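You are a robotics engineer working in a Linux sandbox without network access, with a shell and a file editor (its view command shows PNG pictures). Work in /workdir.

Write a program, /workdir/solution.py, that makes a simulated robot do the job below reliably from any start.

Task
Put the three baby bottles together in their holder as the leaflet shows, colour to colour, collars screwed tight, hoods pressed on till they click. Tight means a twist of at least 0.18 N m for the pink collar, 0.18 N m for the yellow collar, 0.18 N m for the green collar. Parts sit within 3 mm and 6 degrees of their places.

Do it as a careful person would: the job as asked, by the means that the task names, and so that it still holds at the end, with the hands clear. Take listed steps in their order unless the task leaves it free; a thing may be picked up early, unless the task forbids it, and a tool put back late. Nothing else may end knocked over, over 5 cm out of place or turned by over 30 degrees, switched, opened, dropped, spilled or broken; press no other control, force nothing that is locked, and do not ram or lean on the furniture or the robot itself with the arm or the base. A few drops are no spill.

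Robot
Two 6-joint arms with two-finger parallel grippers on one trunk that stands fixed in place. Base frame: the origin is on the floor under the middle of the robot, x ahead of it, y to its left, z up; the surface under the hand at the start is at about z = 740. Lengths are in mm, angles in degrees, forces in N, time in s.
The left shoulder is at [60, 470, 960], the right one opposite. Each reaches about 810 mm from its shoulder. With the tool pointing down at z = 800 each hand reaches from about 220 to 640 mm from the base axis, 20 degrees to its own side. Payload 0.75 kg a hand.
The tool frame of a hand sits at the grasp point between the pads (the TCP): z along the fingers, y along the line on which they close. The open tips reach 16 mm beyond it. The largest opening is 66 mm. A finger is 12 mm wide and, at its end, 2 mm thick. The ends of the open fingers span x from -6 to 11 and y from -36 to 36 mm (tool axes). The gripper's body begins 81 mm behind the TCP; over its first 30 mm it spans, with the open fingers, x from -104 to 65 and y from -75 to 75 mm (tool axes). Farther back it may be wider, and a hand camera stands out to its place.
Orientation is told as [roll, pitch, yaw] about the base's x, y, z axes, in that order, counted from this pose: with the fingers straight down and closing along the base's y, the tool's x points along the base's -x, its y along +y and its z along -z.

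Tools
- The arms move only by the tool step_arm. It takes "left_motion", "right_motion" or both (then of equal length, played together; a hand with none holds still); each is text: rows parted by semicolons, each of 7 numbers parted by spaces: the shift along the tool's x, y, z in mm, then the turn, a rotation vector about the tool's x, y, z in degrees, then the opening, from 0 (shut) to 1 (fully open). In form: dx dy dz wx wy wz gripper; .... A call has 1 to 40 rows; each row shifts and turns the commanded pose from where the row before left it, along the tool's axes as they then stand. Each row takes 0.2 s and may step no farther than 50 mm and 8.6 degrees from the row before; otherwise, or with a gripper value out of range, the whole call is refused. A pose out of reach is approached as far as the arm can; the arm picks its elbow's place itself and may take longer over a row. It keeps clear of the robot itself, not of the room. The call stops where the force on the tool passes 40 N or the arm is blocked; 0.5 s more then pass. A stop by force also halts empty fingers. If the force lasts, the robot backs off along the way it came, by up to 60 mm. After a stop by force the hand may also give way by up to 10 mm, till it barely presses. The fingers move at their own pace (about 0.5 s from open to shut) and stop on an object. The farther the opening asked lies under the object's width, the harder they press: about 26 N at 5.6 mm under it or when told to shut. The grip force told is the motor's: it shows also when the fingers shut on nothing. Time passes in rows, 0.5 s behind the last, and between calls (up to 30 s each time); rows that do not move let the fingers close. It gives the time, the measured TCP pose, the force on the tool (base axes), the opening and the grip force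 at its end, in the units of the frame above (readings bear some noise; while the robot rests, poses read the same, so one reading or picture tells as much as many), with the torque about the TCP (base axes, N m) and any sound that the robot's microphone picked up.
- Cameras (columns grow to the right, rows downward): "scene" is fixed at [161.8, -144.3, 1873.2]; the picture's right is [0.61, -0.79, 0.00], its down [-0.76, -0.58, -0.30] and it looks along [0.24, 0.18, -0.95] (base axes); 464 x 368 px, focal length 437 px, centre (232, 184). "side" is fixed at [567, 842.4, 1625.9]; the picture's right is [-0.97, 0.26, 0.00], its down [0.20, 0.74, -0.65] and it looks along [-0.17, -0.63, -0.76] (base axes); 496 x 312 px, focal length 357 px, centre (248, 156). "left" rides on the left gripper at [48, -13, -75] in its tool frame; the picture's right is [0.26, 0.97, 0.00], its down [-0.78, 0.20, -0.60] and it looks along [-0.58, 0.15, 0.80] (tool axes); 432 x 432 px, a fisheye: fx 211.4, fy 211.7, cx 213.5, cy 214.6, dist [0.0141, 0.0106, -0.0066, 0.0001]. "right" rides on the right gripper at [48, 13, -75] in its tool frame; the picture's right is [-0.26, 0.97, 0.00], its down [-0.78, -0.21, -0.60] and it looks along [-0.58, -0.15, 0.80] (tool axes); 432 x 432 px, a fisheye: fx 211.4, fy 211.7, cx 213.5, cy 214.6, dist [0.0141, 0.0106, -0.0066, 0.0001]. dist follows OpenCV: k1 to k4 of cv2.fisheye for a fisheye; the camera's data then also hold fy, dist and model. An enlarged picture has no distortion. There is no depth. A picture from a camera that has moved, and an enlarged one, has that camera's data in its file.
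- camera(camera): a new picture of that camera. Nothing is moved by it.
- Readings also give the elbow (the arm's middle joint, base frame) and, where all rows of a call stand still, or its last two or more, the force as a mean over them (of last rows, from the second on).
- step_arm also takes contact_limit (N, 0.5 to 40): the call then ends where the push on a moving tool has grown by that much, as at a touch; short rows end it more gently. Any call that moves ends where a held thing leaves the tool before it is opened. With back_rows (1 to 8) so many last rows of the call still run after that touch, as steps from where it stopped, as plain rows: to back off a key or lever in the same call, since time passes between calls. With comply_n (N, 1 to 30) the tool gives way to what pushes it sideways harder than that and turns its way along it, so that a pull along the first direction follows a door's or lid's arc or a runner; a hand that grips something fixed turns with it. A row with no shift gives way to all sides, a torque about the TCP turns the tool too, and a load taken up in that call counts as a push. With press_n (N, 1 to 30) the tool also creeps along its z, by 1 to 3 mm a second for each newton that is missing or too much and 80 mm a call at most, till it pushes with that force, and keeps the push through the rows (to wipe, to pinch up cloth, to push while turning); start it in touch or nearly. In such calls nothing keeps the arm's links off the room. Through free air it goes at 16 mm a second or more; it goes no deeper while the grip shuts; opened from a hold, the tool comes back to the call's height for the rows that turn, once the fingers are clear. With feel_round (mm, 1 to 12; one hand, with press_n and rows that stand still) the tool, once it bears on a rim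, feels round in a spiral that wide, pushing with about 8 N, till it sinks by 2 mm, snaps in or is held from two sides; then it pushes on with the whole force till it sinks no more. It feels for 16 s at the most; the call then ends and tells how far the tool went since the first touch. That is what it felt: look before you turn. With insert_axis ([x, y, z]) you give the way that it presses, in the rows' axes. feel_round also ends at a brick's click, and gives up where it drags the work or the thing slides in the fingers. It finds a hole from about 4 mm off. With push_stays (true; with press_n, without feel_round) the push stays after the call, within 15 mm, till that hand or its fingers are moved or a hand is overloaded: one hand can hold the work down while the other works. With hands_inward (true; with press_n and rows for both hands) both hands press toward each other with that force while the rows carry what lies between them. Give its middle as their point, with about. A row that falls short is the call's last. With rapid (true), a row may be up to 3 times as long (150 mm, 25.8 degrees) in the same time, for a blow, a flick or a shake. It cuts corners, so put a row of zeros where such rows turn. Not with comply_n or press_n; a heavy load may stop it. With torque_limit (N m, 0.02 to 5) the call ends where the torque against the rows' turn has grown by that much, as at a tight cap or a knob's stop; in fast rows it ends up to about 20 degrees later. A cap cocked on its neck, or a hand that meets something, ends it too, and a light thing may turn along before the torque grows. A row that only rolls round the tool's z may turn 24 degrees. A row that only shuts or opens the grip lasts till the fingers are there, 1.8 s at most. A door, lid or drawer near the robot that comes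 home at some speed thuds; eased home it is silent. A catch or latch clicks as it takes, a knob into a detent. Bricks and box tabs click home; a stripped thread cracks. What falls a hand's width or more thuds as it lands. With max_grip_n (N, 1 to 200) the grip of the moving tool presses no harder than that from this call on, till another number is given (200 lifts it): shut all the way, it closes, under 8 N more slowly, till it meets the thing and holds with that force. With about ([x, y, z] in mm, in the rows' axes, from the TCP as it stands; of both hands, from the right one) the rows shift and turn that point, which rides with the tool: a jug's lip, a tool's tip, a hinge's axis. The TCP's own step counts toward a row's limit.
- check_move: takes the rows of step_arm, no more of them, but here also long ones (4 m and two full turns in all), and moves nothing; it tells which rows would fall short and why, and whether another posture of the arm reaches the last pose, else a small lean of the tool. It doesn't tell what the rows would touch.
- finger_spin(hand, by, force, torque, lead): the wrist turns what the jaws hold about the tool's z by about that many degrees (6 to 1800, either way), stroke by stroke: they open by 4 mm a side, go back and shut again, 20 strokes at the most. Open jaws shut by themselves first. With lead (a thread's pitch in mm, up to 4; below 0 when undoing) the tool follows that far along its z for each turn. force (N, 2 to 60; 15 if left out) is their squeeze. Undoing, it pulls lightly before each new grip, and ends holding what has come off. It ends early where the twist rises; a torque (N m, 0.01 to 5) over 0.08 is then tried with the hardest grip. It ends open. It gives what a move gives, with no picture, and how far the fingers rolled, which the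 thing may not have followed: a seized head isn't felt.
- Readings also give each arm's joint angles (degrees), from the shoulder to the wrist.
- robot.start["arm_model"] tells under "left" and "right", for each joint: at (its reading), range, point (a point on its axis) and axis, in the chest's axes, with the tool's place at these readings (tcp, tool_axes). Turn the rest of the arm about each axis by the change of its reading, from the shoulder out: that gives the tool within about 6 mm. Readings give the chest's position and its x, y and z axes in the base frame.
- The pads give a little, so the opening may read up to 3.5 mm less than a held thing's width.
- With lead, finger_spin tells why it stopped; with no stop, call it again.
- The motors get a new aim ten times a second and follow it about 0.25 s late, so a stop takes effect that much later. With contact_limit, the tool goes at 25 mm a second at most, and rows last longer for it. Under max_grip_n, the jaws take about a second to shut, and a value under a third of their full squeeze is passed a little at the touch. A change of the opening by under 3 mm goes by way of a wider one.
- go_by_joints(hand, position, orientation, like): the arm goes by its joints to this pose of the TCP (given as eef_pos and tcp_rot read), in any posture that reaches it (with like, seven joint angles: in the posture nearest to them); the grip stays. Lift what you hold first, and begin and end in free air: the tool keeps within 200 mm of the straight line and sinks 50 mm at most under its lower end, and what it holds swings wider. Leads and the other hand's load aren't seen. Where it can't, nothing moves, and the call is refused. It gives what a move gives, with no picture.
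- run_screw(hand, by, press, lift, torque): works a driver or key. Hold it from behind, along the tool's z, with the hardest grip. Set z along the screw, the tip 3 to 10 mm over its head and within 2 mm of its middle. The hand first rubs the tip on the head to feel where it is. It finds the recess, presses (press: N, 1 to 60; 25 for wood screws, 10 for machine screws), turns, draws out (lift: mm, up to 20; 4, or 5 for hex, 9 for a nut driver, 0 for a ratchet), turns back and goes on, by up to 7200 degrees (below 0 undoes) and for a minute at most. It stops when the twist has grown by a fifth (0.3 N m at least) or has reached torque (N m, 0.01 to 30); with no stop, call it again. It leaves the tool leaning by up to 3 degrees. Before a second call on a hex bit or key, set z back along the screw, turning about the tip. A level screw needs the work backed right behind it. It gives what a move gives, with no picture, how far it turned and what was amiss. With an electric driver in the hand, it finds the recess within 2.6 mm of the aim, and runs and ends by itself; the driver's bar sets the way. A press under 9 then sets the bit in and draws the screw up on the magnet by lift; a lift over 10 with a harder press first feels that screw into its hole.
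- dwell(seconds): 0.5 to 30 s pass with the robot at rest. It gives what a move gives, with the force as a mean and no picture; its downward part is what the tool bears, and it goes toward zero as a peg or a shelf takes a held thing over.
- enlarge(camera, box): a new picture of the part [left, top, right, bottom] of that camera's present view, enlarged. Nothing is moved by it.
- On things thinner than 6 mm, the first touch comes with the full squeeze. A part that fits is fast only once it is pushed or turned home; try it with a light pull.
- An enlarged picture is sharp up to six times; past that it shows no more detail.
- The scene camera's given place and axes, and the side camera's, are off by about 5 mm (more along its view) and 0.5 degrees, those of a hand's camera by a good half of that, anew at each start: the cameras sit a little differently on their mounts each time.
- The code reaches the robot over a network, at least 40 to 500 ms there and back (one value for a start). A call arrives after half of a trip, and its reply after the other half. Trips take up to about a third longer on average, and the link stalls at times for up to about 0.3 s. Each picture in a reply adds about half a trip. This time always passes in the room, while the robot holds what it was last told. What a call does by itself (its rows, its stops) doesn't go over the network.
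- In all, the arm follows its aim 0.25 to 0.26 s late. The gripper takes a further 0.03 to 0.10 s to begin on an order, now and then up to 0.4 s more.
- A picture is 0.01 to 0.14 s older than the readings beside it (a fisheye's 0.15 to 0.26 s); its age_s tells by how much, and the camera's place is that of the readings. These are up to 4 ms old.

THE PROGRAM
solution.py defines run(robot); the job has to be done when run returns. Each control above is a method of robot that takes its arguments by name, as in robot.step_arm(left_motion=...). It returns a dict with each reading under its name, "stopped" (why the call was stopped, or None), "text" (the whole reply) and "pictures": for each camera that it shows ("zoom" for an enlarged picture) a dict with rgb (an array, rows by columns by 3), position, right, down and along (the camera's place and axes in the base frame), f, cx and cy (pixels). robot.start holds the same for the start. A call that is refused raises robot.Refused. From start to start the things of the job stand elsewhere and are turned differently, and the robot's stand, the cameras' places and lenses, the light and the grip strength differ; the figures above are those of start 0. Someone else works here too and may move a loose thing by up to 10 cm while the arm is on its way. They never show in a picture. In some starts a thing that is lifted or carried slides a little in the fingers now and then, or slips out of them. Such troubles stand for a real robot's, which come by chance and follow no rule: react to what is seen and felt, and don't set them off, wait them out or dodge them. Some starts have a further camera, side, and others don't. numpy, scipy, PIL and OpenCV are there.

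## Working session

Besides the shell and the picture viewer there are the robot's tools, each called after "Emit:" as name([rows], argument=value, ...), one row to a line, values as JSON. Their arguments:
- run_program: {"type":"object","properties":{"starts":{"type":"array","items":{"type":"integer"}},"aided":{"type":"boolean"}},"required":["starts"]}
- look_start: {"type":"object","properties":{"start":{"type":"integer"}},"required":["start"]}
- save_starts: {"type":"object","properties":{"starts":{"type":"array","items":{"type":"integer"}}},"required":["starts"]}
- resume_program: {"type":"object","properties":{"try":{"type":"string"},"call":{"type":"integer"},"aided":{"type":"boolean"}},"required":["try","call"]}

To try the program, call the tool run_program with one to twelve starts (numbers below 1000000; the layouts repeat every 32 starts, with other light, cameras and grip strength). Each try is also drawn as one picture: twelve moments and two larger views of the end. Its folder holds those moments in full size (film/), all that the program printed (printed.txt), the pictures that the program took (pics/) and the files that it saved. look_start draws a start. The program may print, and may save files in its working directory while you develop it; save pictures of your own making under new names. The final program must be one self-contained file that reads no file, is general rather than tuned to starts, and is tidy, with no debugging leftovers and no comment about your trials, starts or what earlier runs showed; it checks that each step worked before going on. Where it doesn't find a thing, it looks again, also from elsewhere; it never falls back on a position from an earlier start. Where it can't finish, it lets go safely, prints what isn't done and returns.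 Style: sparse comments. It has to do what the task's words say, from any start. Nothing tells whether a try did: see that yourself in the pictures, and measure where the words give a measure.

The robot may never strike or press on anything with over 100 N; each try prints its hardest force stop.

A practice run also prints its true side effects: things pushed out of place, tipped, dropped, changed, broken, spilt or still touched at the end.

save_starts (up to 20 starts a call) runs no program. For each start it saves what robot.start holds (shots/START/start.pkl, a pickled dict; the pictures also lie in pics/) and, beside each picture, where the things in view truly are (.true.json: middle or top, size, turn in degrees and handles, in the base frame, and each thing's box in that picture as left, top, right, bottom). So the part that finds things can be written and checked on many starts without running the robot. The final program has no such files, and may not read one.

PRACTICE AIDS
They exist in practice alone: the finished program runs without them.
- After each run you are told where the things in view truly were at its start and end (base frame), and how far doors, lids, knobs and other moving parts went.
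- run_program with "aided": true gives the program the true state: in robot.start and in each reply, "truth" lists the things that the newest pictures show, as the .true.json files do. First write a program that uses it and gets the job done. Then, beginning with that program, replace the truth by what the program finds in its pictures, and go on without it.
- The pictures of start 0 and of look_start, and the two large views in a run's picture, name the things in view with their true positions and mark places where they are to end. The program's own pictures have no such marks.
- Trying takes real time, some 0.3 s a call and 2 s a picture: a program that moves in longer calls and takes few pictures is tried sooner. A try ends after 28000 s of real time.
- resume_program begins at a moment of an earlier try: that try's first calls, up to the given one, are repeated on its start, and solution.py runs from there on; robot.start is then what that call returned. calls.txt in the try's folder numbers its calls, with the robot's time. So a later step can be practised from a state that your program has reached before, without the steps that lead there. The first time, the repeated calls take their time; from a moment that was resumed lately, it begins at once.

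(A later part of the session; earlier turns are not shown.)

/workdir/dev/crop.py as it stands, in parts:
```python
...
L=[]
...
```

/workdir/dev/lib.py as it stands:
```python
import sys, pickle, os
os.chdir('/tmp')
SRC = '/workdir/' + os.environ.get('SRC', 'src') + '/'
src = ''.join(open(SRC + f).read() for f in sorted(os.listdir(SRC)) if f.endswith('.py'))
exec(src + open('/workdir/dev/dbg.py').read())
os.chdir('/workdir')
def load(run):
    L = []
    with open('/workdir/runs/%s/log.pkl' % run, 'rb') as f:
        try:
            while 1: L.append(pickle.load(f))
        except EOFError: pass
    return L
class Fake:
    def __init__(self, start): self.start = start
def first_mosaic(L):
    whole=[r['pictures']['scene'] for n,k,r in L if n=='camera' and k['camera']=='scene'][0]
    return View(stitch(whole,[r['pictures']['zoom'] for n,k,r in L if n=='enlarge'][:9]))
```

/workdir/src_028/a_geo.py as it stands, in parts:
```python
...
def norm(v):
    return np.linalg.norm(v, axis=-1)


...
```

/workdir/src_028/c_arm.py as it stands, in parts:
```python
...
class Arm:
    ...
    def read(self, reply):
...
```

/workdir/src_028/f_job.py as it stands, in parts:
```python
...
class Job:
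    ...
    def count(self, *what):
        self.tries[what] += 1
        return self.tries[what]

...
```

Emit:
run_program(starts=[74,76,65,67,68,71,72,73,75,78,79,101], aided=true)

```text
start 74: the program ran to its end; ended at 1016 s after 517 calls; force stops 0; side effects: none; picture: runs/028_start74/film.png
truly, at the start (base frame, mm): bottle holder middle [506.0, 210.0, 759.0], turned -94.0 degrees; pink-banded feeding bottle middle [445.0, 632.0, 792.0], turned 53.0 degrees; vent tube middle [648.0, 292.0, 774.0], turned 2.0 degrees; teat middle [627.0, 161.0, 759.0], turned -80.0 degrees; yellow-banded feeding bottle middle [658.0, 503.0, 792.0], turned 141.0 degrees; vent tube middle [316.0, 472.0, 774.0], turned 178.0 degrees; teat middle [441.0, -176.0, 759.0], turned 155.0 degrees; green-banded feeding bottle middle [457.0, 455.0, 792.0], turned 67.0 degrees; vent tube middle [560.0, 516.0, 785.0], turned -92.0 degrees; teat middle [391.0, 126.0, 759.0], turned 26.0 degrees; pink collar middle [534.0, -153.0, 752.0], turned 15.0 degrees; pink hood middle [638.0, -84.0, 764.0], turned 27.0 degrees; yellow collar middle [366.0, 209.0, 752.0], turned -141.0 degrees; yellow hood middle [317.0, -124.0, 764.0], turned -100.0 degrees; green collar middle [623.0, 61.0, 752.0], turned -166.0 degrees; green hood middle [398.0, -16.0, 764.0], turned 153.0 degrees
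truly, at the end (base frame, mm): bottle holder middle [506.0, 210.0, 759.0], turned -94.0 degrees; pink-banded feeding bottle middle [513.0, 298.0, 804.0], turned -48.0 degrees; vent tube middle [498.0, 122.0, 834.0], turned -31.0 degrees; teat middle [498.0, 122.0, 883.0], turned -77.0 degrees; yellow-banded feeding bottle middle [505.0, 211.0, 804.0], turned 99.0 degrees; vent tube middle [506.0, 211.0, 834.0], turned -91.0 degrees; teat middle [512.0, 299.0, 883.0], turned -177.0 degrees; green-banded feeding bottle middle [499.0, 122.0, 804.0], turned 28.0 degrees; vent tube middle [512.0, 299.0, 834.0], turned -85.0 degrees; teat middle [505.0, 211.0, 883.0], turned 34.0 degrees; pink collar middle [513.0, 298.0, 857.0], turned -153.0 degrees; pink hood middle [513.0, 298.0, 887.0], turned 87.0 degrees; yellow collar middle [505.0, 211.0, 857.0], turned 37.0 degrees; yellow hood middle [505.0, 211.0, 887.0], turned -65.0 degrees; green collar middle [499.0, 122.0, 857.0], turned 39.0 degrees; green hood middle [499.0, 122.0, 887.0], turned 164.0 degrees
All three bottles are assembled.

start 76: the program ran to its end; ended at 1149 s after 544 calls; force stops 0; side effects: none; picture: runs/028_start76/film.png
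truly, at the start (base frame, mm): bottle holder middle [563.0, 222.0, 759.0], turned -86.0 degrees; pink-banded feeding bottle middle [514.0, 678.0, 792.0], turned -102.0 degrees; vent tube middle [331.0, 552.0, 774.0], turned 9.0 degrees; teat middle [397.0, -186.0, 759.0], turned -10.0 degrees; yellow-banded feeding bottle middle [445.0, 587.0, 792.0], turned -102.0 degrees; vent tube middle [358.0, 376.0, 774.0], turned -159.0 degrees; teat middle [383.0, 263.0, 759.0], turned -54.0 degrees; green-banded feeding bottle middle [447.0, 397.0, 792.0], turned 67.0 degrees; vent tube middle [370.0, 443.0, 774.0], turned -10.0 degrees; teat middle [292.0, -92.0, 759.0], turned -77.0 degrees; pink collar middle [530.0, -222.0, 752.0], turned 13.0 degrees; pink hood middle [404.0, -60.0, 764.0], turned -94.0 degrees; yellow collar middle [412.0, 25.0, 752.0], turned -133.0 degrees; yellow hood middle [567.0, -93.0, 764.0], turned -28.0 degrees; green collar middle [305.0, 8.0, 752.0], turned 67.0 degrees; green hood middle [535.0, 0.0, 764.0], turned 49.0 degrees
truly, at the end (base frame, mm): bottle holder middle [562.0, 222.0, 759.0], turned -86.0 degrees; pink-banded feeding bottle middle [557.0, 311.0, 804.0], turned -163.0 degrees; vent tube middle [557.0, 311.0, 834.0], turned -27.0 degrees; teat middle [562.0, 221.0, 883.0], turned 42.0 degrees; yellow-banded feeding bottle middle [562.0, 222.0, 804.0], turned -146.0 degrees; vent tube middle [567.0, 134.0, 834.0], turned -168.0 degrees; green-banded feeding bottle middle [567.0, 134.0, 804.0], turned 34.0 degrees; vent tube middle [562.0, 222.0, 834.0], turned -29.0 degrees; teat middle [567.0, 134.0, 883.0], turned -63.0 degrees; pink collar middle [557.0, 311.0, 857.0], turned -135.0 degrees; pink hood middle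 [557.0, 311.0, 887.0], turned 1.0 degrees; yellow collar middle [562.0, 222.0, 857.0], turned 67.0 degrees; yellow hood middle [562.0, 222.0, 887.0], turned 17.0 degrees; green collar middle [567.0, 134.0, 857.0], turned -119.0 degrees; green hood middle [567.0, 134.0, 887.0], turned 22.0 degrees
Trying again: the left hand is blocked.
All three bottles are assembled.

start 65: the program ran to its end; ended at 1268 s after 530 calls; force stops 0; side effects: none; picture: runs/028_start65/film.png
truly, at the start (base frame, mm): bottle holder middle [523.0, 178.0, 759.0], turned -90.0 degrees; pink-banded feeding bottle middle [316.0, 510.0, 792.0], turned 99.0 degrees; vent tube middle [379.0, 603.0, 774.0], turned -98.0 degrees; teat middle [307.0, -91.0, 759.0], turned 27.0 degrees; yellow-banded feeding bottle middle [409.0, 347.0, 792.0], turned -12.0 degrees; vent tube middle [466.0, 539.0, 774.0], turned -170.0 degrees; teat middle [316.0, 88.0, 759.0], turned 55.0 degrees; green-banded feeding bottle middle [411.0, 447.0, 792.0], turned -44.0 degrees; vent tube middle [631.0, 272.0, 774.0], turned 173.0 degrees; teat middle [406.0, 59.0, 759.0], turned -22.0 degrees; pink collar middle [420.0, -60.0, 752.0], turned 21.0 degrees; pink hood middle [353.0, 223.0, 764.0], turned 145.0 degrees; yellow collar middle [577.0, -52.0, 752.0], turned -76.0 degrees; yellow hood middle [617.0, 49.0, 764.0], turned 175.0 degrees; green collar middle [572.0, -137.0, 752.0], turned -103.0 degrees; green hood middle [525.0, -250.0, 764.0], turned -133.0 degrees
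truly, at the end (base frame, mm): bottle holder middle [523.0, 179.0, 759.0], turned -91.0 degrees; pink-banded feeding bottle middle [523.0, 268.0, 804.0], turned -163.0 degrees; vent tube middle [521.0, 178.0, 834.0], turned -162.0 degrees; teat middle [521.0, 91.0, 883.0], turned 29.0 degrees; yellow-banded feeding bottle middle [522.0, 178.0, 804.0], turned -28.0 degrees; vent tube middle [523.0, 268.0, 834.0], turned 144.0 degrees; teat middle [523.0, 268.0, 883.0], turned 80.0 degrees; green-banded feeding bottle middle [521.0, 91.0, 804.0], turned -96.0 degrees; vent tube middle [521.0, 91.0, 834.0], turned 157.0 degrees; teat middle [521.0, 178.0, 883.0], turned -13.0 degrees; pink collar middle [523.0, 268.0, 857.0], turned -143.0 degrees; pink hood middle [523.0, 268.0, 887.0], turned 158.0 degrees; yellow collar middle [522.0, 178.0, 857.0], turned 123.0 degrees; yellow hood middle [522.0, 178.0, 887.0], turned 91.0 degrees; green collar middle [521.0, 91.0, 857.0], turned 100.0 degrees; green hood middle [521.0, 91.0, 887.0], turned -85.0 degrees
Trying again: the left hand is blocked.
Trying again: the left hand is blocked.
All three bottles are assembled.

start 67: the program ran to its end; ended at 1155 s after 488 calls; force stops 0; side effects: none; picture: runs/028_start67/film.png
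truly, at the start (base frame, mm): bottle holder middle [520.0, 300.0, 759.0], turned -90.0 degrees; pink-banded feeding bottle middle [440.0, 640.0, 792.0], turned 46.0 degrees; vent tube middle [341.0, 634.0, 774.0], turned -70.0 degrees; teat middle [494.0, -146.0, 759.0], turned 48.0 degrees; yellow-banded feeding bottle middle [467.0, 762.0, 792.0], turned -67.0 degrees; vent tube middle [675.0, 649.0, 774.0], turned -110.0 degrees; teat middle [299.0, 206.0, 759.0], turned 64.0 degrees; green-banded feeding bottle middle [407.0, 508.0, 792.0], turned -76.0 degrees; vent tube middle [408.0, 425.0, 774.0], turned 153.0 degrees; teat middle [479.0, -29.0, 759.0], turned 120.0 degrees; pink collar middle [592.0, -60.0, 752.0], turned 99.0 degrees; pink hood middle [500.0, 89.0, 764.0], turned 1.0 degrees; yellow collar middle [350.0, 303.0, 752.0], turned -15.0 degrees; yellow hood middle [405.0, -1.0, 764.0], turned -13.0 degrees; green collar middle [381.0, 215.0, 752.0], turned 51.0 degrees; green hood middle [632.0, 183.0, 764.0], turned 73.0 degrees
truly, at the end (base frame, mm): bottle holder middle [520.0, 300.0, 759.0], turned -90.0 degrees; pink-banded feeding bottle middle [519.0, 388.0, 804.0], turned 2.0 degrees; vent tube middle [519.0, 300.0, 834.0], turned 172.0 degrees; teat middle [519.0, 388.0, 883.0], turned 112.0 degrees; yellow-banded feeding bottle middle [519.0, 300.0, 804.0], turned 172.0 degrees; vent tube middle [519.0, 213.0, 834.0], turned -157.0 degrees; teat middle [518.0, 300.0, 883.0], turned 28.0 degrees; green-banded feeding bottle middle [519.0, 213.0, 804.0], turned -121.0 degrees; vent tube middle [518.0, 388.0, 834.0], turned 145.0 degrees; teat middle [519.0, 213.0, 883.0], turned 120.0 degrees; pink collar middle [519.0,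 388.0, 857.0], turned -37.0 degrees; pink hood middle [519.0, 388.0, 887.0], turned 26.0 degrees; yellow collar middle [519.0, 300.0, 857.0], turned 106.0 degrees; yellow hood middle [519.0, 300.0, 887.0], turned 9.0 degrees; green collar middle [519.0, 213.0, 857.0], turned -129.0 degrees; green hood middle [519.0, 213.0, 887.0], turned 73.0 degrees
All three bottles are assembled.

start 68: the program ran to its end; ended at 1125 s after 561 calls; force stops 0; side effects: none; picture: runs/028_start68/film.png
truly, at the start (base frame, mm): bottle holder middle [501.0, 202.0, 759.0], turned -82.0 degrees; pink-banded feeding bottle middle [479.0, 456.0, 792.0], turned -68.0 degrees; vent tube middle [501.0, 537.0, 774.0], turned -97.0 degrees; teat middle [630.0, 185.0, 759.0], turned 97.0 degrees; yellow-banded feeding bottle middle [594.0, 635.0, 792.0], turned -77.0 degrees; vent tube middle [314.0, 457.0, 774.0], turned 35.0 degrees; teat middle [371.0, -133.0, 759.0], turned -179.0 degrees; green-banded feeding bottle middle [324.0, 309.0, 792.0], turned 70.0 degrees; vent tube middle [368.0, 385.0, 774.0], turned -80.0 degrees; teat middle [400.0, -28.0, 759.0], turned 79.0 degrees; pink collar middle [639.0, -115.0, 752.0], turned 167.0 degrees; pink hood middle [522.0, -141.0, 764.0], turned 54.0 degrees; yellow collar middle [505.0, -14.0, 752.0], turned 19.0 degrees; yellow hood middle [405.0, -235.0, 764.0], turned -4.0 degrees; green collar middle [340.0, 151.0, 752.0], turned -12.0 degrees; green hood middle [651.0, -223.0, 764.0], turned -46.0 degrees
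truly, at the end (base frame, mm): bottle holder middle [501.0, 202.0, 759.0], turned -82.0 degrees; pink-banded feeding bottle middle [488.0, 289.0, 804.0], turned -85.0 degrees; vent tube middle [487.0, 289.0, 834.0], turned -127.0 degrees; teat middle [512.0, 115.0, 883.0], turned 78.0 degrees; yellow-banded feeding bottle middle [501.0, 202.0, 804.0], turned -126.0 degrees; vent tube middle [501.0, 202.0, 834.0], turned -9.0 degrees; teat middle [487.0, 289.0, 883.0], turned -134.0 degrees; green-banded feeding bottle middle [512.0, 115.0, 804.0], turned 41.0 degrees; vent tube middle [512.0, 116.0, 834.0], turned -123.0 degrees; teat middle [502.0, 202.0, 883.0], turned 90.0 degrees; pink collar middle [488.0, 289.0, 857.0], turned 36.0 degrees; pink hood middle [488.0, 289.0, 887.0], turned 101.0 degrees; yellow collar middle [501.0, 202.0, 857.0], turned -141.0 degrees; yellow hood middle [501.0, 202.0, 887.0], turned 67.0 degrees; green collar middle [512.0, 115.0, 857.0], turned 158.0 degrees; green hood middle [512.0, 115.0, 887.0], turned 10.0 degrees
Planning anew: the yellow hood has moved.
All three bottles are assembled.

start 71: the program ran to its end; ended at 1462 s after 643 calls; force stops 0; side effects: none; picture: runs/028_start71/film.png
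truly, at the start (base frame, mm): bottle holder middle [569.0, 149.0, 759.0], turned -118.0 degrees; pink-banded feeding bottle middle [453.0, 441.0, 792.0], turned -11.0 degrees; vent tube middle [306.0, 459.0, 774.0], turned -125.0 degrees; teat middle [434.0, -180.0, 759.0], turned -155.0 degrees; yellow-banded feeding bottle middle [367.0, 561.0, 792.0], turned -35.0 degrees; vent tube middle [424.0, 356.0, 774.0], turned 127.0 degrees; teat middle [621.0, -162.0, 759.0], turned 2.0 degrees; green-banded feeding bottle middle [340.0, 299.0, 792.0], turned -159.0 degrees; vent tube middle [680.0, 384.0, 774.0], turned -102.0 degrees; teat middle [361.0, -52.0, 759.0], turned 11.0 degrees; pink collar middle [433.0, -353.0, 752.0], turned 157.0 degrees; pink hood middle [301.0, -275.0, 764.0], turned 100.0 degrees; yellow collar middle [346.0, 201.0, 752.0], turned 138.0 degrees; yellow hood middle [645.0, -271.0, 764.0], turned 152.0 degrees; green collar middle [476.0, -74.0, 752.0], turned 42.0 degrees; green hood middle [581.0, -61.0, 764.0], turned -162.0 degrees
truly, at the end (base frame, mm): bottle holder middle [567.0, 151.0, 759.0], turned -118.0 degrees; pink-banded feeding bottle middle [609.0, 228.0, 804.0], turned -48.0 degrees; vent tube middle [567.0, 151.0, 834.0], turned 65.0 degrees; teat middle [609.0, 228.0, 883.0], turned -75.0 degrees; yellow-banded feeding bottle middle [567.0, 151.0, 804.0], turned -98.0 degrees; vent tube middle [609.0, 228.0, 834.0], turned 115.0 degrees; teat middle [526.0, 74.0, 883.0], turned 68.0 degrees; green-banded feeding bottle middle [525.0, 74.0, 804.0], turned -158.0 degrees; vent tube middle [526.0, 74.0, 834.0], turned -128.0 degrees; pink collar middle [609.0, 228.0, 857.0], turned 39.0 degrees; pink hood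 middle [609.0, 228.0, 887.0], turned 160.0 degrees; yellow collar middle [567.0, 151.0, 857.0], turned -58.0 degrees; yellow hood middle [567.0, 151.0, 887.0], turned -101.0 degrees; green collar middle [525.0, 74.0, 857.0], turned -115.0 degrees; green hood middle [525.0, 74.0, 887.0], turned -148.0 degrees
All three bottles are assembled.

start 72: the program ran to its end; ended at 1593 s after 768 calls; force stops 1, the hardest at 40 N; side effects: none; picture: runs/028_start72/film.png
truly, at the start (base frame, mm): bottle holder middle [503.0, 88.0, 759.0], turned -88.0 degrees; pink-banded feeding bottle middle [328.0, 406.0, 792.0], turned -90.0 degrees; vent tube middle [407.0, 400.0, 774.0], turned -81.0 degrees; teat middle [635.0, -170.0, 759.0], turned -99.0 degrees; yellow-banded feeding bottle middle [459.0, 543.0, 792.0], turned 31.0 degrees; vent tube middle [390.0, 183.0, 774.0], turned -69.0 degrees; teat middle [370.0, -10.0, 759.0], turned 71.0 degrees; green-banded feeding bottle middle [385.0, 264.0, 792.0], turned 84.0 degrees; vent tube middle [295.0, 299.0, 774.0], turned 112.0 degrees; teat middle [361.0, -120.0, 759.0], turned -136.0 degrees; pink collar middle [600.0, -256.0, 752.0], turned 32.0 degrees; pink hood middle [369.0, -199.0, 764.0], turned 22.0 degrees; yellow collar middle [489.0, -220.0, 752.0], turned 2.0 degrees; yellow hood middle [446.0, -314.0, 764.0], turned -47.0 degrees; green collar middle [377.0, 102.0, 752.0], turned 77.0 degrees; green hood middle [492.0, -100.0, 764.0], turned 2.0 degrees
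truly, at the end (base frame, mm): bottle holder middle [535.0, 69.0, 759.0], turned -106.0 degrees; pink-banded feeding bottle middle [558.0, 154.0, 804.0], turned -150.0 degrees; vent tube middle [558.0, 154.0, 834.0], turned -146.0 degrees; teat middle [511.0, -16.0, 883.0], turned -125.0 degrees; yellow-banded feeding bottle middle [534.0, 69.0, 804.0], turned -26.0 degrees; vent tube middle [512.0, -16.0, 834.0], turned -114.0 degrees; teat middle [535.0, 69.0, 883.0], turned 75.0 degrees; green-banded feeding bottle middle [511.0, -15.0, 804.0], turned 41.0 degrees; vent tube middle [534.0, 69.0, 834.0], turned 101.0 degrees; teat middle [558.0, 154.0, 883.0], turned -139.0 degrees; pink collar middle [558.0, 154.0, 857.0], turned -117.0 degrees; pink hood middle [558.0, 154.0, 887.0], turned 70.0 degrees; yellow collar middle [534.0, 69.0, 857.0], turned -115.0 degrees; yellow hood middle [534.0, 69.0, 887.0], turned -36.0 degrees; green collar middle [511.0, -15.0, 857.0], turned -155.0 degrees; green hood middle [511.0, -15.0, 887.0], turned -25.0 degrees
Trying again: the teat isn't where it was.
Trying again: the right hand is blocked.
All three bottles are assembled.

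start 73: the program ran to its end; ended at 1062 s after 555 calls; force stops 0; side effects: none; picture: runs/028_start73/film.png
truly, at the start (base frame, mm): bottle holder middle [490.0, 167.0, 759.0], turned -75.0 degrees; pink-banded feeding bottle middle [360.0, 337.0, 792.0], turned 176.0 degrees; vent tube middle [653.0, 488.0, 774.0], turned -19.0 degrees; teat middle [396.0, -190.0, 759.0], turned 56.0 degrees; yellow-banded feeding bottle middle [338.0, 439.0, 792.0], turned 176.0 degrees; vent tube middle [660.0, 268.0, 774.0], turned -126.0 degrees; teat middle [536.0, -91.0, 759.0], turned -169.0 degrees; green-banded feeding bottle middle [452.0, 406.0, 792.0], turned 73.0 degrees; vent tube middle [450.0, 623.0, 774.0], turned 20.0 degrees; teat middle [631.0, -86.0, 759.0], turned 79.0 degrees; pink collar middle [644.0, 49.0, 752.0], turned 115.0 degrees; pink hood middle [471.0, -164.0, 764.0], turned 76.0 degrees; yellow collar middle [341.0, 85.0, 752.0], turned -3.0 degrees; yellow hood middle [572.0, -243.0, 764.0], turned -160.0 degrees; green collar middle [316.0, -104.0, 752.0], turned -65.0 degrees; green hood middle [648.0, 155.0, 764.0], turned 137.0 degrees
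truly, at the end (base frame, mm): bottle holder middle [490.0, 168.0, 759.0], turned -75.0 degrees; pink-banded feeding bottle middle [468.0, 253.0, 804.0], turned 168.0 degrees; vent tube middle [489.0, 167.0, 834.0], turned -50.0 degrees; teat middle [468.0, 253.0, 883.0], turned 106.0 degrees; yellow-banded feeding bottle middle [489.0, 168.0, 804.0], turned 133.0 degrees; vent tube middle [512.0, 82.0, 834.0], turned -162.0 degrees; teat middle [489.0, 167.0, 883.0], turned -111.0 degrees; green-banded feeding bottle middle [512.0, 83.0, 804.0], turned 32.0 degrees; vent tube middle [468.0, 253.0, 834.0], turned -36.0 degrees; teat middle [512.0, 82.0, 883.0], turned 81.0 degrees; pink collar middle [468.0, 253.0, 857.0], turned 90.0 degrees; pink hood middle [468.0, 253.0, 887.0], turned 140.0 degrees; yellow collar middle [489.0, 168.0, 857.0], turned 174.0 degrees; yellow hood middle [489.0, 168.0, 887.0], turned -106.0 degrees; green collar middle [512.0, 83.0, 857.0], turned 122.0 degrees; green hood middle [512.0, 83.0, 887.0], turned 116.0 degrees
All three bottles are assembled.

start 75: the program ran to its end; ended at 1133 s after 517 calls; force stops 0; side effects: none; picture: runs/028_start75/film.png
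truly, at the start (base frame, mm): bottle holder middle [442.0, 126.0, 759.0], turned 85.0 degrees; pink-banded feeding bottle middle [284.0, 266.0, 792.0], turned 110.0 degrees; vent tube middle [595.0, 590.0, 774.0], turned 42.0 degrees; teat middle [528.0, -227.0, 759.0], turned 13.0 degrees; yellow-banded feeding bottle middle [428.0, 436.0, 792.0], turned 110.0 degrees; vent tube middle [349.0, 579.0, 774.0], turned 147.0 degrees; teat middle [631.0, -131.0, 759.0], turned 124.0 degrees; green-banded feeding bottle middle [620.0, 485.0, 792.0], turned 131.0 degrees; vent tube middle [292.0, 446.0, 774.0], turned -18.0 degrees; teat middle [284.0, -120.0, 759.0], turned -161.0 degrees; pink collar middle [312.0, 122.0, 752.0], turned 139.0 degrees; pink hood middle [456.0, -131.0, 764.0], turned 16.0 degrees; yellow collar middle [345.0, -297.0, 752.0], turned -30.0 degrees; yellow hood middle [551.0, -95.0, 764.0], turned 111.0 degrees; green collar middle [440.0, -315.0, 752.0], turned -3.0 degrees; green hood middle [561.0, 63.0, 764.0], turned 26.0 degrees
truly, at the end (base frame, mm): bottle holder middle [442.0, 126.0, 759.0], turned 85.0 degrees; pink-banded feeding bottle middle [434.0, 38.0, 804.0], turned 75.0 degrees; vent tube middle [434.0, 38.0, 834.0], turned -30.0 degrees; teat middle [434.0, 38.0, 883.0], turned 24.0 degrees; yellow-banded feeding bottle middle [442.0, 127.0, 804.0], turned 67.0 degrees; vent tube middle [448.0, 214.0, 834.0], turned 82.0 degrees; teat middle [441.0, 126.0, 883.0], turned -173.0 degrees; green-banded feeding bottle middle [448.0, 214.0, 804.0], turned 90.0 degrees; vent tube middle [441.0, 126.0, 834.0], turned -61.0 degrees; teat middle [448.0, 214.0, 883.0], turned -130.0 degrees; pink collar middle [434.0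, 38.0, 857.0], turned -48.0 degrees; pink hood middle [434.0, 38.0, 887.0], turned 28.0 degrees; yellow collar middle [442.0, 127.0, 857.0], turned -177.0 degrees; yellow hood middle [442.0, 127.0, 887.0], turned 154.0 degrees; green collar middle [448.0, 214.0, 857.0], turned -123.0 degrees; green hood middle [448.0, 214.0, 887.0], turned 12.0 degrees
Planning anew: the bottle has moved.
All three bottles are assembled.

start 78: the program ran to its end; ended at 1355 s after 655 calls; force stops 1, the hardest at 40 N; side effects: none; picture: runs/028_start78/film.png
truly, at the start (base frame, mm): bottle holder middle [465.0, 168.0, 759.0], turned -91.0 degrees; pink-banded feeding bottle middle [256.0, 256.0, 792.0], turned 96.0 degrees; vent tube middle [308.0, 142.0, 774.0], turned -61.0 degrees; teat middle [468.0, -65.0, 759.0], turned -89.0 degrees; yellow-banded feeding bottle middle [385.0, 515.0, 792.0], turned -26.0 degrees; vent tube middle [678.0, 475.0, 774.0], turned -63.0 degrees; teat middle [499.0, -141.0, 759.0], turned 122.0 degrees; green-banded feeding bottle middle [343.0, 421.0, 792.0], turned 6.0 degrees; vent tube middle [416.0, 366.0, 774.0], turned 10.0 degrees; teat middle [299.0, -207.0, 759.0], turned 122.0 degrees; pink collar middle [411.0, -203.0, 752.0], turned 133.0 degrees; pink hood middle [267.0, -45.0, 764.0], turned -84.0 degrees; yellow collar middle [350.0, 8.0, 752.0], turned -20.0 degrees; yellow hood middle [643.0, -226.0, 764.0], turned 124.0 degrees; green collar middle [586.0, 60.0, 752.0], turned -111.0 degrees; green hood middle [575.0, 233.0, 764.0], turned -55.0 degrees
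truly, at the end (base frame, mm): bottle holder middle [464.0, 168.0, 759.0], turned -91.0 degrees; pink-banded feeding bottle middle [464.0, 256.0, 804.0], turned 113.0 degrees; teat middle [464.0, 79.0, 883.0], turned -67.0 degrees; yellow-banded feeding bottle middle [464.0, 169.0, 804.0], turned -14.0 degrees; vent tube middle [463.0, 80.0, 834.0], turned -122.0 degrees; teat middle [463.0, 168.0, 883.0], turned 132.0 degrees; green-banded feeding bottle middle [464.0, 80.0, 804.0], turned -41.0 degrees; vent tube middle [464.0, 256.0, 834.0], turned -9.0 degrees; teat middle [464.0, 256.0, 883.0], turned -173.0 degrees; pink collar middle [464.0, 256.0, 857.0], turned 9.0 degrees; pink hood middle [464.0, 256.0, 887.0], turned -37.0 degrees; yellow collar middle [464.0, 169.0, 857.0], turned 119.0 degrees; yellow hood middle [464.0, 169.0, 887.0], turned -172.0 degrees; green collar middle [464.0, 80.0, 857.0], turned 49.0 degrees; green hood middle [464.0, 80.0, 887.0], turned -177.0 degrees
Trying again: the bottle has turned in the fingers.
Trying again: the bottle isn't where it was.
All three bottles are assembled.

start 79: the program ran to its end; ended at 1055 s after 515 calls; force stops 0; side effects: none; picture: runs/028_start79/film.png
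truly, at the start (base frame, mm): bottle holder middle [407.0, 43.0, 759.0], turned 171.0 degrees; pink-banded feeding bottle middle [296.0, 284.0, 792.0], turned 0.0 degrees; vent tube middle [430.0, 347.0, 774.0], turned -114.0 degrees; teat middle [435.0, -267.0, 759.0], turned 78.0 degrees; yellow-banded feeding bottle middle [473.0, 456.0, 792.0], turned -33.0 degrees; vent tube middle [659.0, 340.0, 774.0], turned -116.0 degrees; teat middle [616.0, 73.0, 759.0], turned 96.0 degrees; green-banded feeding bottle middle [366.0, 211.0, 792.0], turned 94.0 degrees; vent tube middle [382.0, 428.0, 774.0], turned 15.0 degrees; teat middle [308.0, -146.0, 759.0], turned -40.0 degrees; pink collar middle [534.0, -168.0, 752.0], turned -6.0 degrees; pink hood middle [545.0, -267.0, 764.0], turned 4.0 degrees; yellow collar middle [469.0, 164.0, 752.0], turned -34.0 degrees; yellow hood middle [355.0, -324.0, 764.0], turned -165.0 degrees; green collar middle [392.0, -195.0, 752.0], turned 167.0 degrees; green hood middle [690.0, -237.0, 764.0], turned -35.0 degrees
truly, at the end (base frame, mm): bottle holder middle [406.0, 44.0, 759.0], turned 171.0 degrees; pink-banded feeding bottle middle [493.0, 31.0, 804.0], turned 99.0 degrees; vent tube middle [318.0, 57.0, 834.0], turned 168.0 degrees; teat middle [406.0, 43.0, 883.0], turned 83.0 degrees; yellow-banded feeding bottle middle [406.0, 43.0, 804.0], turned -89.0 degrees; vent tube middle [493.0, 31.0, 834.0], turned -100.0 degrees; teat middle [494.0, 31.0, 883.0], turned 83.0 degrees; green-banded feeding bottle middle [319.0, 57.0, 804.0], turned 41.0 degrees; vent tube middle [406.0, 43.0, 834.0], turned -29.0 degrees; teat middle [318.0, 58.0, 883.0], turned -86.0 degrees; pink collar middle [493.0, 31.0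, 857.0], turned -153.0 degrees; pink hood middle [493.0, 31.0, 887.0], turned 54.0 degrees; yellow collar middle [406.0, 43.0, 857.0], turned 120.0 degrees; yellow hood middle [406.0, 43.0, 887.0], turned 135.0 degrees; green collar middle [319.0, 57.0, 857.0], turned -13.0 degrees; green hood middle [319.0, 57.0, 887.0], turned 14.0 degrees
All three bottles are assembled.

start 101: the program ran to its end; ended at 1366 s after 625 calls; force stops 0; side effects: none; picture: runs/028_start101/film.png
truly, at the start (base frame, mm): bottle holder middle [498.0, 133.0, 759.0], turned -73.0 degrees; pink-banded feeding bottle middle [316.0, 330.0, 792.0], turned -97.0 degrees; vent tube middle [283.0, 421.0, 774.0], turned -98.0 degrees; teat middle [363.0, 166.0, 759.0], turned -27.0 degrees; yellow-banded feeding bottle middle [376.0, 464.0, 792.0], turned -24.0 degrees; vent tube middle [440.0, 486.0, 753.0], turned 128.0 degrees; teat middle [568.0, -116.0, 759.0], turned 33.0 degrees; green-banded feeding bottle middle [325.0, 252.0, 792.0], turned 5.0 degrees; vent tube middle [461.0, 557.0, 774.0], turned 76.0 degrees; teat middle [284.0, -9.0, 759.0], turned -129.0 degrees; pink collar middle [299.0, -128.0, 752.0], turned -63.0 degrees; pink hood middle [343.0, -356.0, 764.0], turned -127.0 degrees; yellow collar middle [475.0, -122.0, 752.0], turned -80.0 degrees; yellow hood middle [530.0, -329.0, 764.0], turned 27.0 degrees; green collar middle [301.0, 70.0, 752.0], turned 113.0 degrees; green hood middle [380.0, -110.0, 764.0], turned 94.0 degrees
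truly, at the end (base frame, mm): bottle holder middle [497.0, 134.0, 759.0], turned -73.0 degrees; pink-banded feeding bottle middle [471.0, 219.0, 804.0], turned -108.0 degrees; teat middle [496.0, 134.0, 883.0], turned -24.0 degrees; yellow-banded feeding bottle middle [496.0, 135.0, 804.0], turned -53.0 degrees; vent tube middle [522.0, 49.0, 834.0], turned 72.0 degrees; teat middle [522.0, 49.0, 883.0], turned 76.0 degrees; green-banded feeding bottle middle [522.0, 50.0, 804.0], turned -2.0 degrees; vent tube middle [496.0, 134.0, 834.0], turned 15.0 degrees; teat middle [471.0, 220.0, 883.0], turned -108.0 degrees; pink collar middle [471.0, 219.0, 857.0], turned 135.0 degrees; pink hood middle [471.0, 219.0, 887.0], turned -54.0 degrees; yellow collar middle [496.0, 135.0, 857.0], turned 145.0 degrees; yellow hood middle [496.0, 135.0, 887.0], turned 111.0 degrees; green collar middle [522.0, 50.0, 857.0], turned -71.0 degrees; green hood middle [522.0, 50.0, 887.0], turned 106.0 degrees
Trying again: the teat doesn't sit right.
Trying again: the left hand is blocked.
All three bottles are assembled.
```

```bash
cd /workdir && cat dev/tr.sh; for r in 72 78 76 65 101; do echo "== $r"; grep -nE "TROUBLE|CHANGED" runs/028_start$r/trace.txt | cut -c1-150; done; python3 dev/sum.py p 028_start{74,76,65,67,68,71,72,73,75,78,79,101} | cut -c1-330
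```

```text
#!/bin/bash
# tr.sh run [pattern]: condensed trace
grep -E "${2:-TAKE|PUT|STROKE|grip|down|inspect|twist|pressed|TROUBLE|CHANGED|lost|>>|held}" /workdir/runs/$1/trace.txt | sed -E 's/ +/ /g; s/\[ /[/g; s/ \]/]/g' | cut -c1-${3:-170}
== 72
319:[402] TROUBLE the teat isn't where it was
556:[722] TROUBLE the right hand is blocked
== 78
98:[107] TROUBLE the bottle has turned in the fingers
108:[129] TROUBLE the bottle isn't where it was
== 76
204:[241] TROUBLE the left hand is blocked
== 65
264:[309] TROUBLE the left hand is blocked
282:[336] TROUBLE the left hand is blocked
== 101
208:[245] TROUBLE the teat doesn't sit right
212:[252] TROUBLE the left hand is blocked
028_start74 | 35:b0 ok | 53:b6 ok | 71:b12 ok | 89:v30 ok | 108:v30 ok | 127:v12 ok | 147:t0 ok | 167:t0 ok | 185:t0 SLID187[0.69 0.77 1.8mm 2°] ok | 204:t18 ok | 222:c0 SLID224[0.61 0.68 0.7mm 0°] (0.2 -0.2 14 F8) (0.4 -0.1 -1 F13) | 283:c6 ok | 301:c0 ok | 358:c36 (1.1 -1.8 14 F7) (1.6 -2.9 14 F5) (-0.8 -1.5 14 F6) (-1.9 2.3 -
028_start76 | 36:b0 ok | 54:b12 ok | 72:b6 ok | 91:v0 ok | 109:v12 ok | 127:v6 ok | 149:t12 ok | 166:t0 ok | 185:t6 ok | 207:t18 ok | 225:c12 ok 
  !241 the left hand is blocked
   | 313:c0 ok | 332:c0 ok | 418:c12 (1.4 0.3 14 F6) (0.1 -0.4 -2 F9) | 478:h18 ok | 497:h18 (0.8 1.0 -1 F9) | 515:h12 ok | 533:h30 ok
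028_start65 | 35:h36 (0.7 0.2 -0 F6) | 52:b6 ok | 71:b12 ok | 89:b30 ok | 107:v6 ok | 125:v0 ok | 143:v18 ok | 162:t0 ok | 180:t18 ok | 198:t6 ok | 217:c24 ok | 271:c18 ok | 289:c12 ok 
  !309 the left hand is blocked
   
  !336 the left hand is blocked
   | 384:c30 ok | 403:c12 ok | 462:h6 ok | 480:h0 ok | 499:h0 (-0.0 -0.7 0 F7) | 518:h12 ok
028_start67 | 35:h30 (-1.0 -1.7 -0 F5) | 53:b0 ok | 71:b0 ok | 90:b0 ok | 108:v0 ok | 126:v0 ok | 144:v18 ok | 165:t0 ok | 184:t0 ok | 202:t0 ok | 222:t24 ok | 240:c6 ok | 294:c0 ok | 365:c30 ok | 385:c0 ok | 438:h18 ok | 459:h6 ok | 477:h6 SLID479[0.84 0.90 0.7mm 1°] SLID481[0.87 0.93 0.2mm 0°] ok
028_start68 | 35:b12 ok | 53:b0 ok | 71:b6 ok | 89:v12 SLID93[0.62 0.68 2.6mm 2°] ok | 108:v0 ok | 129:v6 ok | 149:t0 ok | 167:t0 ok | 188:t12 SLID190[0.71 0.81 1.6mm 1°] ok | 210:t24 ok | 231:c12 ok | 292:c18 ok | 312:c6 ok | 371:c30 ok | 391:c0 ok 
  !443 the yellow hood has moved
   | 451:h0 (1.2 -2.3 0 F9) | 470:h6 (0.4 -1.1 5 F6) ok | 494:h6 (2.3 3.2 -0 F5) | 512:h0 ok | 532:h18 (-0.5 -0.3 1 F9) | 550:h12 ok
028_start71 | 35:b12 ok | 53:b12 ok | 71:b18 ok | 89:v12 ok | 108:v24 ok | 127:v24 ok | 149:t0 ok | 167:t12 ok | 185:t18 ok | 208:t24 ok | 226:t12 ok | 248:c0 ok | 266:c12 ok | 341:c12 ok | 428:c6 ok | 446:c18 ok | 527:h0 (-0.1 -0.2 0 F9) | 545:h12 (0.3 1.0 5 F0) ok | 571:h18 (0.9 0.4 -1 F10) | 590:h18 SLID594[0.58 0.65 1.5mm 5°
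028_start72 | 35:b6 ok | 53:b12 ok | 71:b24 ok | 89:v24 ok | 109:v12 ok | 127:v6 ok | 148:t0 ok | 166:t6 SLID168[0.70 0.81 1.8mm 4°] ok | 185:t12 SLID189[0.76 0.82 2.9mm 6°] ok | 205:t30 ok | 225:c24 SLID227[0.67 0.73 0.8mm 1°] ok | 382:c0 ok | 400:c12 
  !402 the teat isn't where it was
   | 414:c12 ok | 433:c18 ok | 530:c12 ok | 548:c12 ok | 626:h0 (0.4 -0.7 0 F9) | 644:h12 ok | 664:h0 (-0.8 -0.6 -1 F8) | 682:h24 ok | 702:h24 (-1.0 4.8 7 F13) (-1.0 4.3 7 F6) SLID716[0.81 0.87 0.8mm 3°] (-2.6 3.8 7 F6) 
  !722 the right hand is blocked
   | 734:h18 (0.1 0.5 1 F6) | 753:h24 (1.4 1.2 7 F3) ok
028_start73 | 38:h30 (0.5 1.9 -1 F7) | 54:c41 SLID57[0.38 0.74 4.8mm 4°] ok | 70:b0 ok | 88:b0 ok | 106:b12 ok | 124:v0 ok | 142:v12 ok | 160:v30 ok | 181:t0 ok | 201:t0 SLID205[0.75 0.83 0.9mm 1°] ok | 220:t12 ok | 238:t0 SLID242[0.81 0.87 1.3mm 1°] ok | 258:t41 (1.9 -0.6 4 F4) (2.4 0.3 4 F5) (-0.3 1.5 -0 F8) | 288:c18 ok | 359
028_start75 
  !30 the bottle has moved
   | 37:b12 SLID41[0.79 0.85 1.8mm 1°] ok | 56:b6 ok | 74:b18 ok | 92:v0 ok | 111:v0 ok | 130:v12 ok | 151:t18 ok | 171:t18 ok | 192:t24 ok | 211:t0 ok | 229:c12 ok | 292:c0 ok | 310:c0 ok | 366:c0 ok | 384:c0 ok | 442:h18 ok | 460:h12 (0.4 0.6 1 F7) | 478:h0 (2.0 -2.7 -5 F22) SLID490[0.35 0.68 6.8mm 14°] ok | 506:h18 ok
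028_start78 | 38:b6 ok | 56:b0 ok | 74:b0 SLID76[0.68 0.80 13.6mm 10°] (2.8 -1.4 26 F9) (3.6 -2.6 27 F9) SLID87[0.36 0.77 1.0mm 1°] (3.2 -2.4 27 F12) SLID91[0.34 0.73 0.7mm 1°] (4.5 -2.7 27 F15) SLID96[0.33 0.51 3.5mm 3°] (2.7 -1.6 29 F15) (3.5 -2.2 28 F14) SLID107[0.43 0.59 18.6mm 12°] 
  !107 the bottle has turned in the fingers
   | 119:b-25 (5.3 -5.2 6 F15) 
  !129 the bottle isn't where it was
   | 157:b90 ok | 177:b41 ok | 196:v0 ok | 214:v0 ok | 232:v12 ok | 253:t6 ok | 271:t0 ok | 291:t6 SLID293[0.77 0.84 1.2mm 1°] ok | 309:t0 ok | 329:t12 ok | 347:t6 ok | 367:c12 ok | 385:c0 ok | 451:c0 (2.3 -1.0 15 F11) (-0.5 0.1 -1 F12) | 533:c24 ok | 589:h6 ok | 608:h18 (1.8 2.3 1 F6) | 626:h0 ok | 644:h18 ok
028_start79 | 35:b6 ok | 53:b0 ok | 71:b24 ok | 89:v6 ok | 107:v0 ok | 125:v30 ok | 147:t12 ok | 165:t18 SLID167[0.75 0.83 0.2mm 1°] ok | 185:t36 SLID187[0.68 0.74 2.5mm 1°] ok | 203:c6 (-1.6 0.5 14 F5) (0.7 -0.6 -1 F9) | 266:c12 (0.1 1.1 15 F0) (0.3 3.4 15 F7) (-1.0 -0.5 -1 F9) | 348:c6 ok | 366:c18 ok | 445:h0 (0.1 -0.2 -0 F8)
028_start101 | 39:b0 ok | 57:b6 ok | 75:b18 ok | 93:v12 ok | 111:v0 ok | 130:v90 ok | 151:v36 SLID153[0.65 0.71 0.9mm 0°] ok | 170:t0 ok | 191:t6 ok | 210:t18 ok | 230:t18 ok 
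  !245 the teat doesn't sit right
   
  !252 the left hand is blocked
   | 262:t24 ok | 281:c0 ok | 299:c6 (0.9 0.7 14 F7) (0.0 -0.3 -1 F12) | 358:c18 (0.7 -0.2 14 F1) (1.1 -1.1 14 F6) (0.2 0.5 14 F5) (-0.2 0.5 -1 F10) | 458:c0 SLID460[0.68 0.74 0.6mm 0°] ok | 478:c12 (2.9 -1.3 14 F9) (0.1 0.4 -1 F10) | 540:h30 ok | 559:h0 (-0.2 -0.2 -0 F7) | 577:h0 ok | 596:h0 (-0.2 -0.6 0 F8) | 614:h12 ok
```

```bash
cd /workdir && sed -n '62,125p' runs/028_start78/trace.txt | sed -E 's/ +/ /g' | cut -c1-260
```

```text
[67] TAKE bottle [386.5 516.3 740.2] 0 left tilt 0 way 12 cost 0.0
[69] seen 0.23 True pr:100 v:86 b:89 v:74
[69] confirm 0.90 0.90 [-0.2 -0.1 0.7] 0
[72] seen 0.23 True v:84 b:81 v:84
[72] confirm 0.82 0.82 [-0.1 -0.1 0.2] 0
[72] settled 0 [-0. 0.1 -0.6] 0.2
[73] grip 37.4 [-0.5 0.3 -0.1] bot(385 515 740 y-26 t0)
[74] PUT bottle [466.5 169.5 752. ] tilt 0 way 324 cost 0.0
[76] held 0.68 0.80 [ 0.6 -0.5 -0. ] [-0.3 -0.5 0. ] [12. -5. 4.1] [-3.9 -9.2 0.1]
[76] seen 0.22 True pr:95 yr:88 gr:92 b:77 b:98 v:100 yc:68 gc:73 gh:100
[79] held 0.76 0.76 [0. 0.4 0.2] [ 0.3 -0.1 -0. ] [0. 0. 0.] [-0. 0. 0.]
[79] seen 0.22 True pr:95 yr:21 gr:91 b:77 b:87 v:84 v:88 v:100 yc:71 gc:75 gh:97
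[79] settled 0 [-0.8 -1. -0.7] 0.3
[80] down [ 2.8 -1.4 26.5] [ 0.8 -0.3 9.3] 
[83] held 0.77 0.77 [-0.2 0.6 0.7] [ 0.2 -0.2 -0. ] [0. 0. 0.] [-0. 0. 0.]
[83] seen 0.22 True pr:93 yr:65 gr:92 b:76 b:91 v:76 v:88 v:100 yc:69 gc:75 gh:100
[83] settled 0 [ 0.7 -0.9 -1.2] 0.3
[84] down [ 3.6 -2.6 26.7] [ 2.7 -0.8 9.4] 
[87] held 0.36 0.77 [-1.9 1.6 0.5] [0.8 0.8 0. ] [ 0.8 -0.5 0.4] [-0.4 -0.6 -0. ]
[87] seen 0.22 True pr:95 yr:35 gr:89 b:77 b:91 v:74 v:90 v:91 yc:70 gc:77 gh:100
[87] settled 0 [-0.6 -0.1 -1.7] 0.3
[88] down [ 3.2 -2.4 26.8] [ 5.1 -3.1 12.6] 
[91] held 0.34 0.73 [-0.3 1.5 0.6] [ 0.6 -0.2 0. ] [-0.2 0.6 -0.2] [0.5 0.2 0. ]
[91] seen 0.22 True pr:94 yr:51 gr:93 b:76 b:93 v:77 v:95 yc:71 gc:76 gh:100
[92] settled 1 [-0.1 0.7 0.4] 1.0
[93] down [ 4.5 -2.7 26.6] [ 8.4 -4.9 15.9] 
[96] held 0.33 0.51 [-0.5 0.9 0.4] [ 0.3 0. -0. ] [ 3. -1.3 1.3] [-1. -2.3 -0. ]
[96] seen 0.22 True pr:91 yr:44 gr:95 b:77 b:87 v:58 v:88 yc:67 gc:77 gh:97
[98] settled 2 [-0.2 0.2 -0.1] 0.3
[99] down [ 2.7 -1.6 28.7] [ 7.1 -6.2 15.2] 
[102] held 0.53 0.53 [-0.6 1.1 0. ] [0.6 0.2 0. ] [0. 0. 0.] [0. 0. 0.]
[102] seen 0.22 True pr:95 gr:95 b:77 b:88 v:71 v:85 yc:69 gc:77 gh:100
[103] settled 1 [ 0.1 -1.2 -0.5] 0.5
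[104] down [ 3.5 -2.2 28.1] [ 7.2 -3.8 14.7] 
[107] held 0.43 0.59 [-0.1 0.6 0.2] [-0.1 -0.3 0. ] [13.7 -7.8 9.9] [ -5.9 -10.7 0. ]
[107] seen 0.22 True pr:87 yr:0 gr:88 b:76 b:87 v:93 v:90 yc:70 gc:81 gh:100
[107] TROUBLE the bottle has turned in the fingers
[119] seen 0.5 True pr:92 yr:97 gr:87 b:72 b:81 v:81 v:81 v:75 t:77 t:73 t:73 pc:76 yc:77 gc:75 ph:99 yh:82 gh:100
[119] PUT bottle [290. 230. 740.] tilt -25 way 312 cost 2.6
[122] held 0.73 0.73 [0.2 0.1 0.1] [ 0. -0.1 0. ] [0. 0. 0.] [-0. 0. -0.]
[122] seen 0.22 True yr:91 gr:90 v:86
[124] down [ 5.3 -5.2 6.1] [ 5.7 -4.4 15.1] 
[127] TAKE bottle [295.7 224.8 740. ] 0 left tilt 0 way 312 cost 0.0
[129] seen 0.22 True yr:87 gr:90 b:58 b:12 v:83 v:73 v:85 t:93 t:84 yc:54 gc:68 yh:94
[129] missed bottle [295.7 224.8 740. ] 0
[129] confirm 0.13 0.01 [-25.1 12.9 -6.1] 0
[129] TROUBLE the bottle isn't where it was
[143] seen 0.5 True pr:92 yr:97 gr:88 b:71 b:80 v:81 v:82 v:75 t:77 t:73 t:73 pc:78 yc:78 gc:75 ph:100 yh:84 gh:100
[143] found bottle [241.2 266. 767.3] 90
[143] seen 0.5 True pr:93 yr:97 gr:88 b:71 b:80 b:92 v:81 v:81 v:73 t:77 t:73 t:73 pc:78 yc:79 gc:75 ph:100 yh:84 gh:100
[143] seen 0.5 True pr:91 yr:97 gr:88 b:71 b:80 b:92 v:81 v:82 v:73 t:77 t:73 t:73 pc:78 yc:79 gc:75 ph:100 yh:84 gh:100
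[146] seen 0.12 True pr:98 yr:84 gr:87 b:50 b:64 b:79 v:97 v:80 t:89 t:82 pc:75 yc:68 gc:67 yh:99
[148] seen 0.14 True pr:97 yr:88 gr:84 b:90 b:90 b:85 v:73 gc:87 ph:95
[148] examined bottle 0.82 [282.3 233.9 766.5] 90 -38 bot(280 233 730 y-128 t90)
[148] TAKE bottle [241.4 265.9 766.6] 90 left tilt 90 way 348 cost 6.5
[150] seen 0.1 True yr:88 gr:90 b:65 b:84 v:90 v:90 t:82 gc:71 ph:100 yh:95
[150] confirm 0.84 0.83 [-0. 0. -0.3] 90
[154] seen 0.09 True yr:83 gr:89 b:58 b:74 gc:70 yh:94
[154] confirm 0.75 0.75 [ 0.1 -0. 0.1] 90
[155] settled 1 [0.8 0.1 0.8] 0.3
[156] grip 37.1 [-0. 1.1 -0.5] 
[157] PUT bottle [281. 328.8 767. ] tilt 90 way 0 cost 0.4
[159] held 0.73 0.73 [ 0.1 1.2 -2.5] [ 2. -0.4 0.2] [0. 0. 0.] [-0. 0. -0.]
[159] seen 0.11 True 
```

```bash
cd /workdir && cat dev/crop.py dev/mont.py; ls runs/028_start78 | head -20 | tr '\n' ' '
```

```text
# crop.py run size call...: raw picture and overlay round the picture's centre of action
import sys,pickle,cv2,numpy as np,glob
run,size=sys.argv[1],int(sys.argv[2]); calls=[int(x) for x in sys.argv[3:]]
L=[]
with open('/workdir/runs/%s/log.pkl'%run,'rb') as f:
    for i in range(max(calls)+1): L.append(pickle.load(f))
top,bot=[],[]
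for c in calls:
    n,k,r=L[c]; im=r['pictures'][k['camera']]['rgb'][...,::-1]; o=cv2.imread(glob.glob('/workdir/runs/%s/v%04d_*.jpg'%(run,c))[0])
    x,y=216-size//2,200-size//2; W=min(400,1400//len(calls))
    a=cv2.resize(im[y:y+size,x:x+size],(W,W),interpolation=cv2.INTER_CUBIC); cv2.putText(a,str(c),(3,14),0,.5,(0,255,255),1)
    top.append(a); bot.append(cv2.resize(o[2*y:2*(y+size),2*x:2*(x+size)],(W,W),interpolation=cv2.INTER_AREA))
cv2.imwrite('/tmp/m.png',np.vstack([np.hstack(top),np.hstack(bot)]))
import sys,cv2,numpy as np,os
def mont(files,out='/tmp/m.png',cols=4,h=432):
    ims=[]
    im=cv2.imread(files[0]); H=int(np.ceil(h*im.shape[0]/im.shape[1]))
    for f in files:
        im=cv2.imread(f); s=min(h/im.shape[1],H/im.shape[0]); im=cv2.resize(im,None,fx=s,fy=s,interpolation=cv2.INTER_CUBIC if s>1 else cv2.INTER_AREA)[:H,:h]
        c=np.zeros((H,h,3),np.uint8); c[:im.shape[0],:im.shape[1]]=im
        cv2.putText(c,os.path.basename(f)[:-4],(3,14),0,0.5,(0,255,255),1); ims.append(c)
    cols=min(cols,len(ims))
    while len(ims)%cols: ims.append(np.zeros((H,h,3),np.uint8))
    cv2.imwrite(out,np.vstack([np.hstack(ims[i:i+cols]) for i in range(0,len(ims),cols)]))
if __name__=='__main__':
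    mont(sys.argv[3:],cols=int(sys.argv[1]),h=int(sys.argv[2]))
calls.txt film film.png log.pkl pics printed.txt solution.py trace.txt v0012_scene.jpg v0014_right.jpg v0016_right.jpg v0018_right.jpg v0021_left.jpg v0023_left.jpg v0025_left.jpg v0027_left.jpg v0029_left.jpg v0031_left.jpg v0034_left.jpg v0040_left.jpg 
```

```bash
cd /workdir && python3 dev/crop.py 028_start78 400 76 79 91 107 && cat > /tmp/t.py <<'EOF'
exec(open('/workdir/dev/lib.py').read())
run=sys.argv[1]; L=load(run); pat=sys.argv[2].split(',')
for i in range(int(sys.argv[3]),int(sys.argv[4])+1):
    n,k,r=L[i]
    side=[s for s in('left','right') if s+'_motion' in k]
    s=''
    if side: side=side[0]; s='%s rows%d w%.1f F%s %s'%(side[0],k[side+'_motion'].count(';')+1,r[side+'_width'],np.round(r[side+'_contact_force']),(r['stopped'] or '')[:40])+str(r.get('heard') or '')
    near=np.array(sys.argv[5:7],float)
    print(i,n[:4],s,*['%s(%s t%.1f y%.0f)'%(t['name'].split()[-1][:3],' '.join('%.1f'%x for x in [*t['centre'][:2],t['foot_top_z'][0]]),t['tilt'],t['yaw']) for t in r.get('truth') or [] if any(p in t['name'] for p in pat) and norm(np.array(t['centre'][:2])-near)<float(sys.argv[7])])
EOF
cp /tmp/t.py dev/truth.py; python3 - <<'EOF'
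import pickle
f=open('/workdir/runs/028_start78/log.pkl','rb'); print(pickle.load(f)[2]['truth'][1])
EOF
```

```text
{'name': 'pink-banded feeding bottle', 'centre': [256.0, 256.0, 792.0], 'size': [54.0, 54.0, 104.0], 'yaw': 96.0, 'tilt': 0, 'foot_top_z': [740.0, 844.0]}
```

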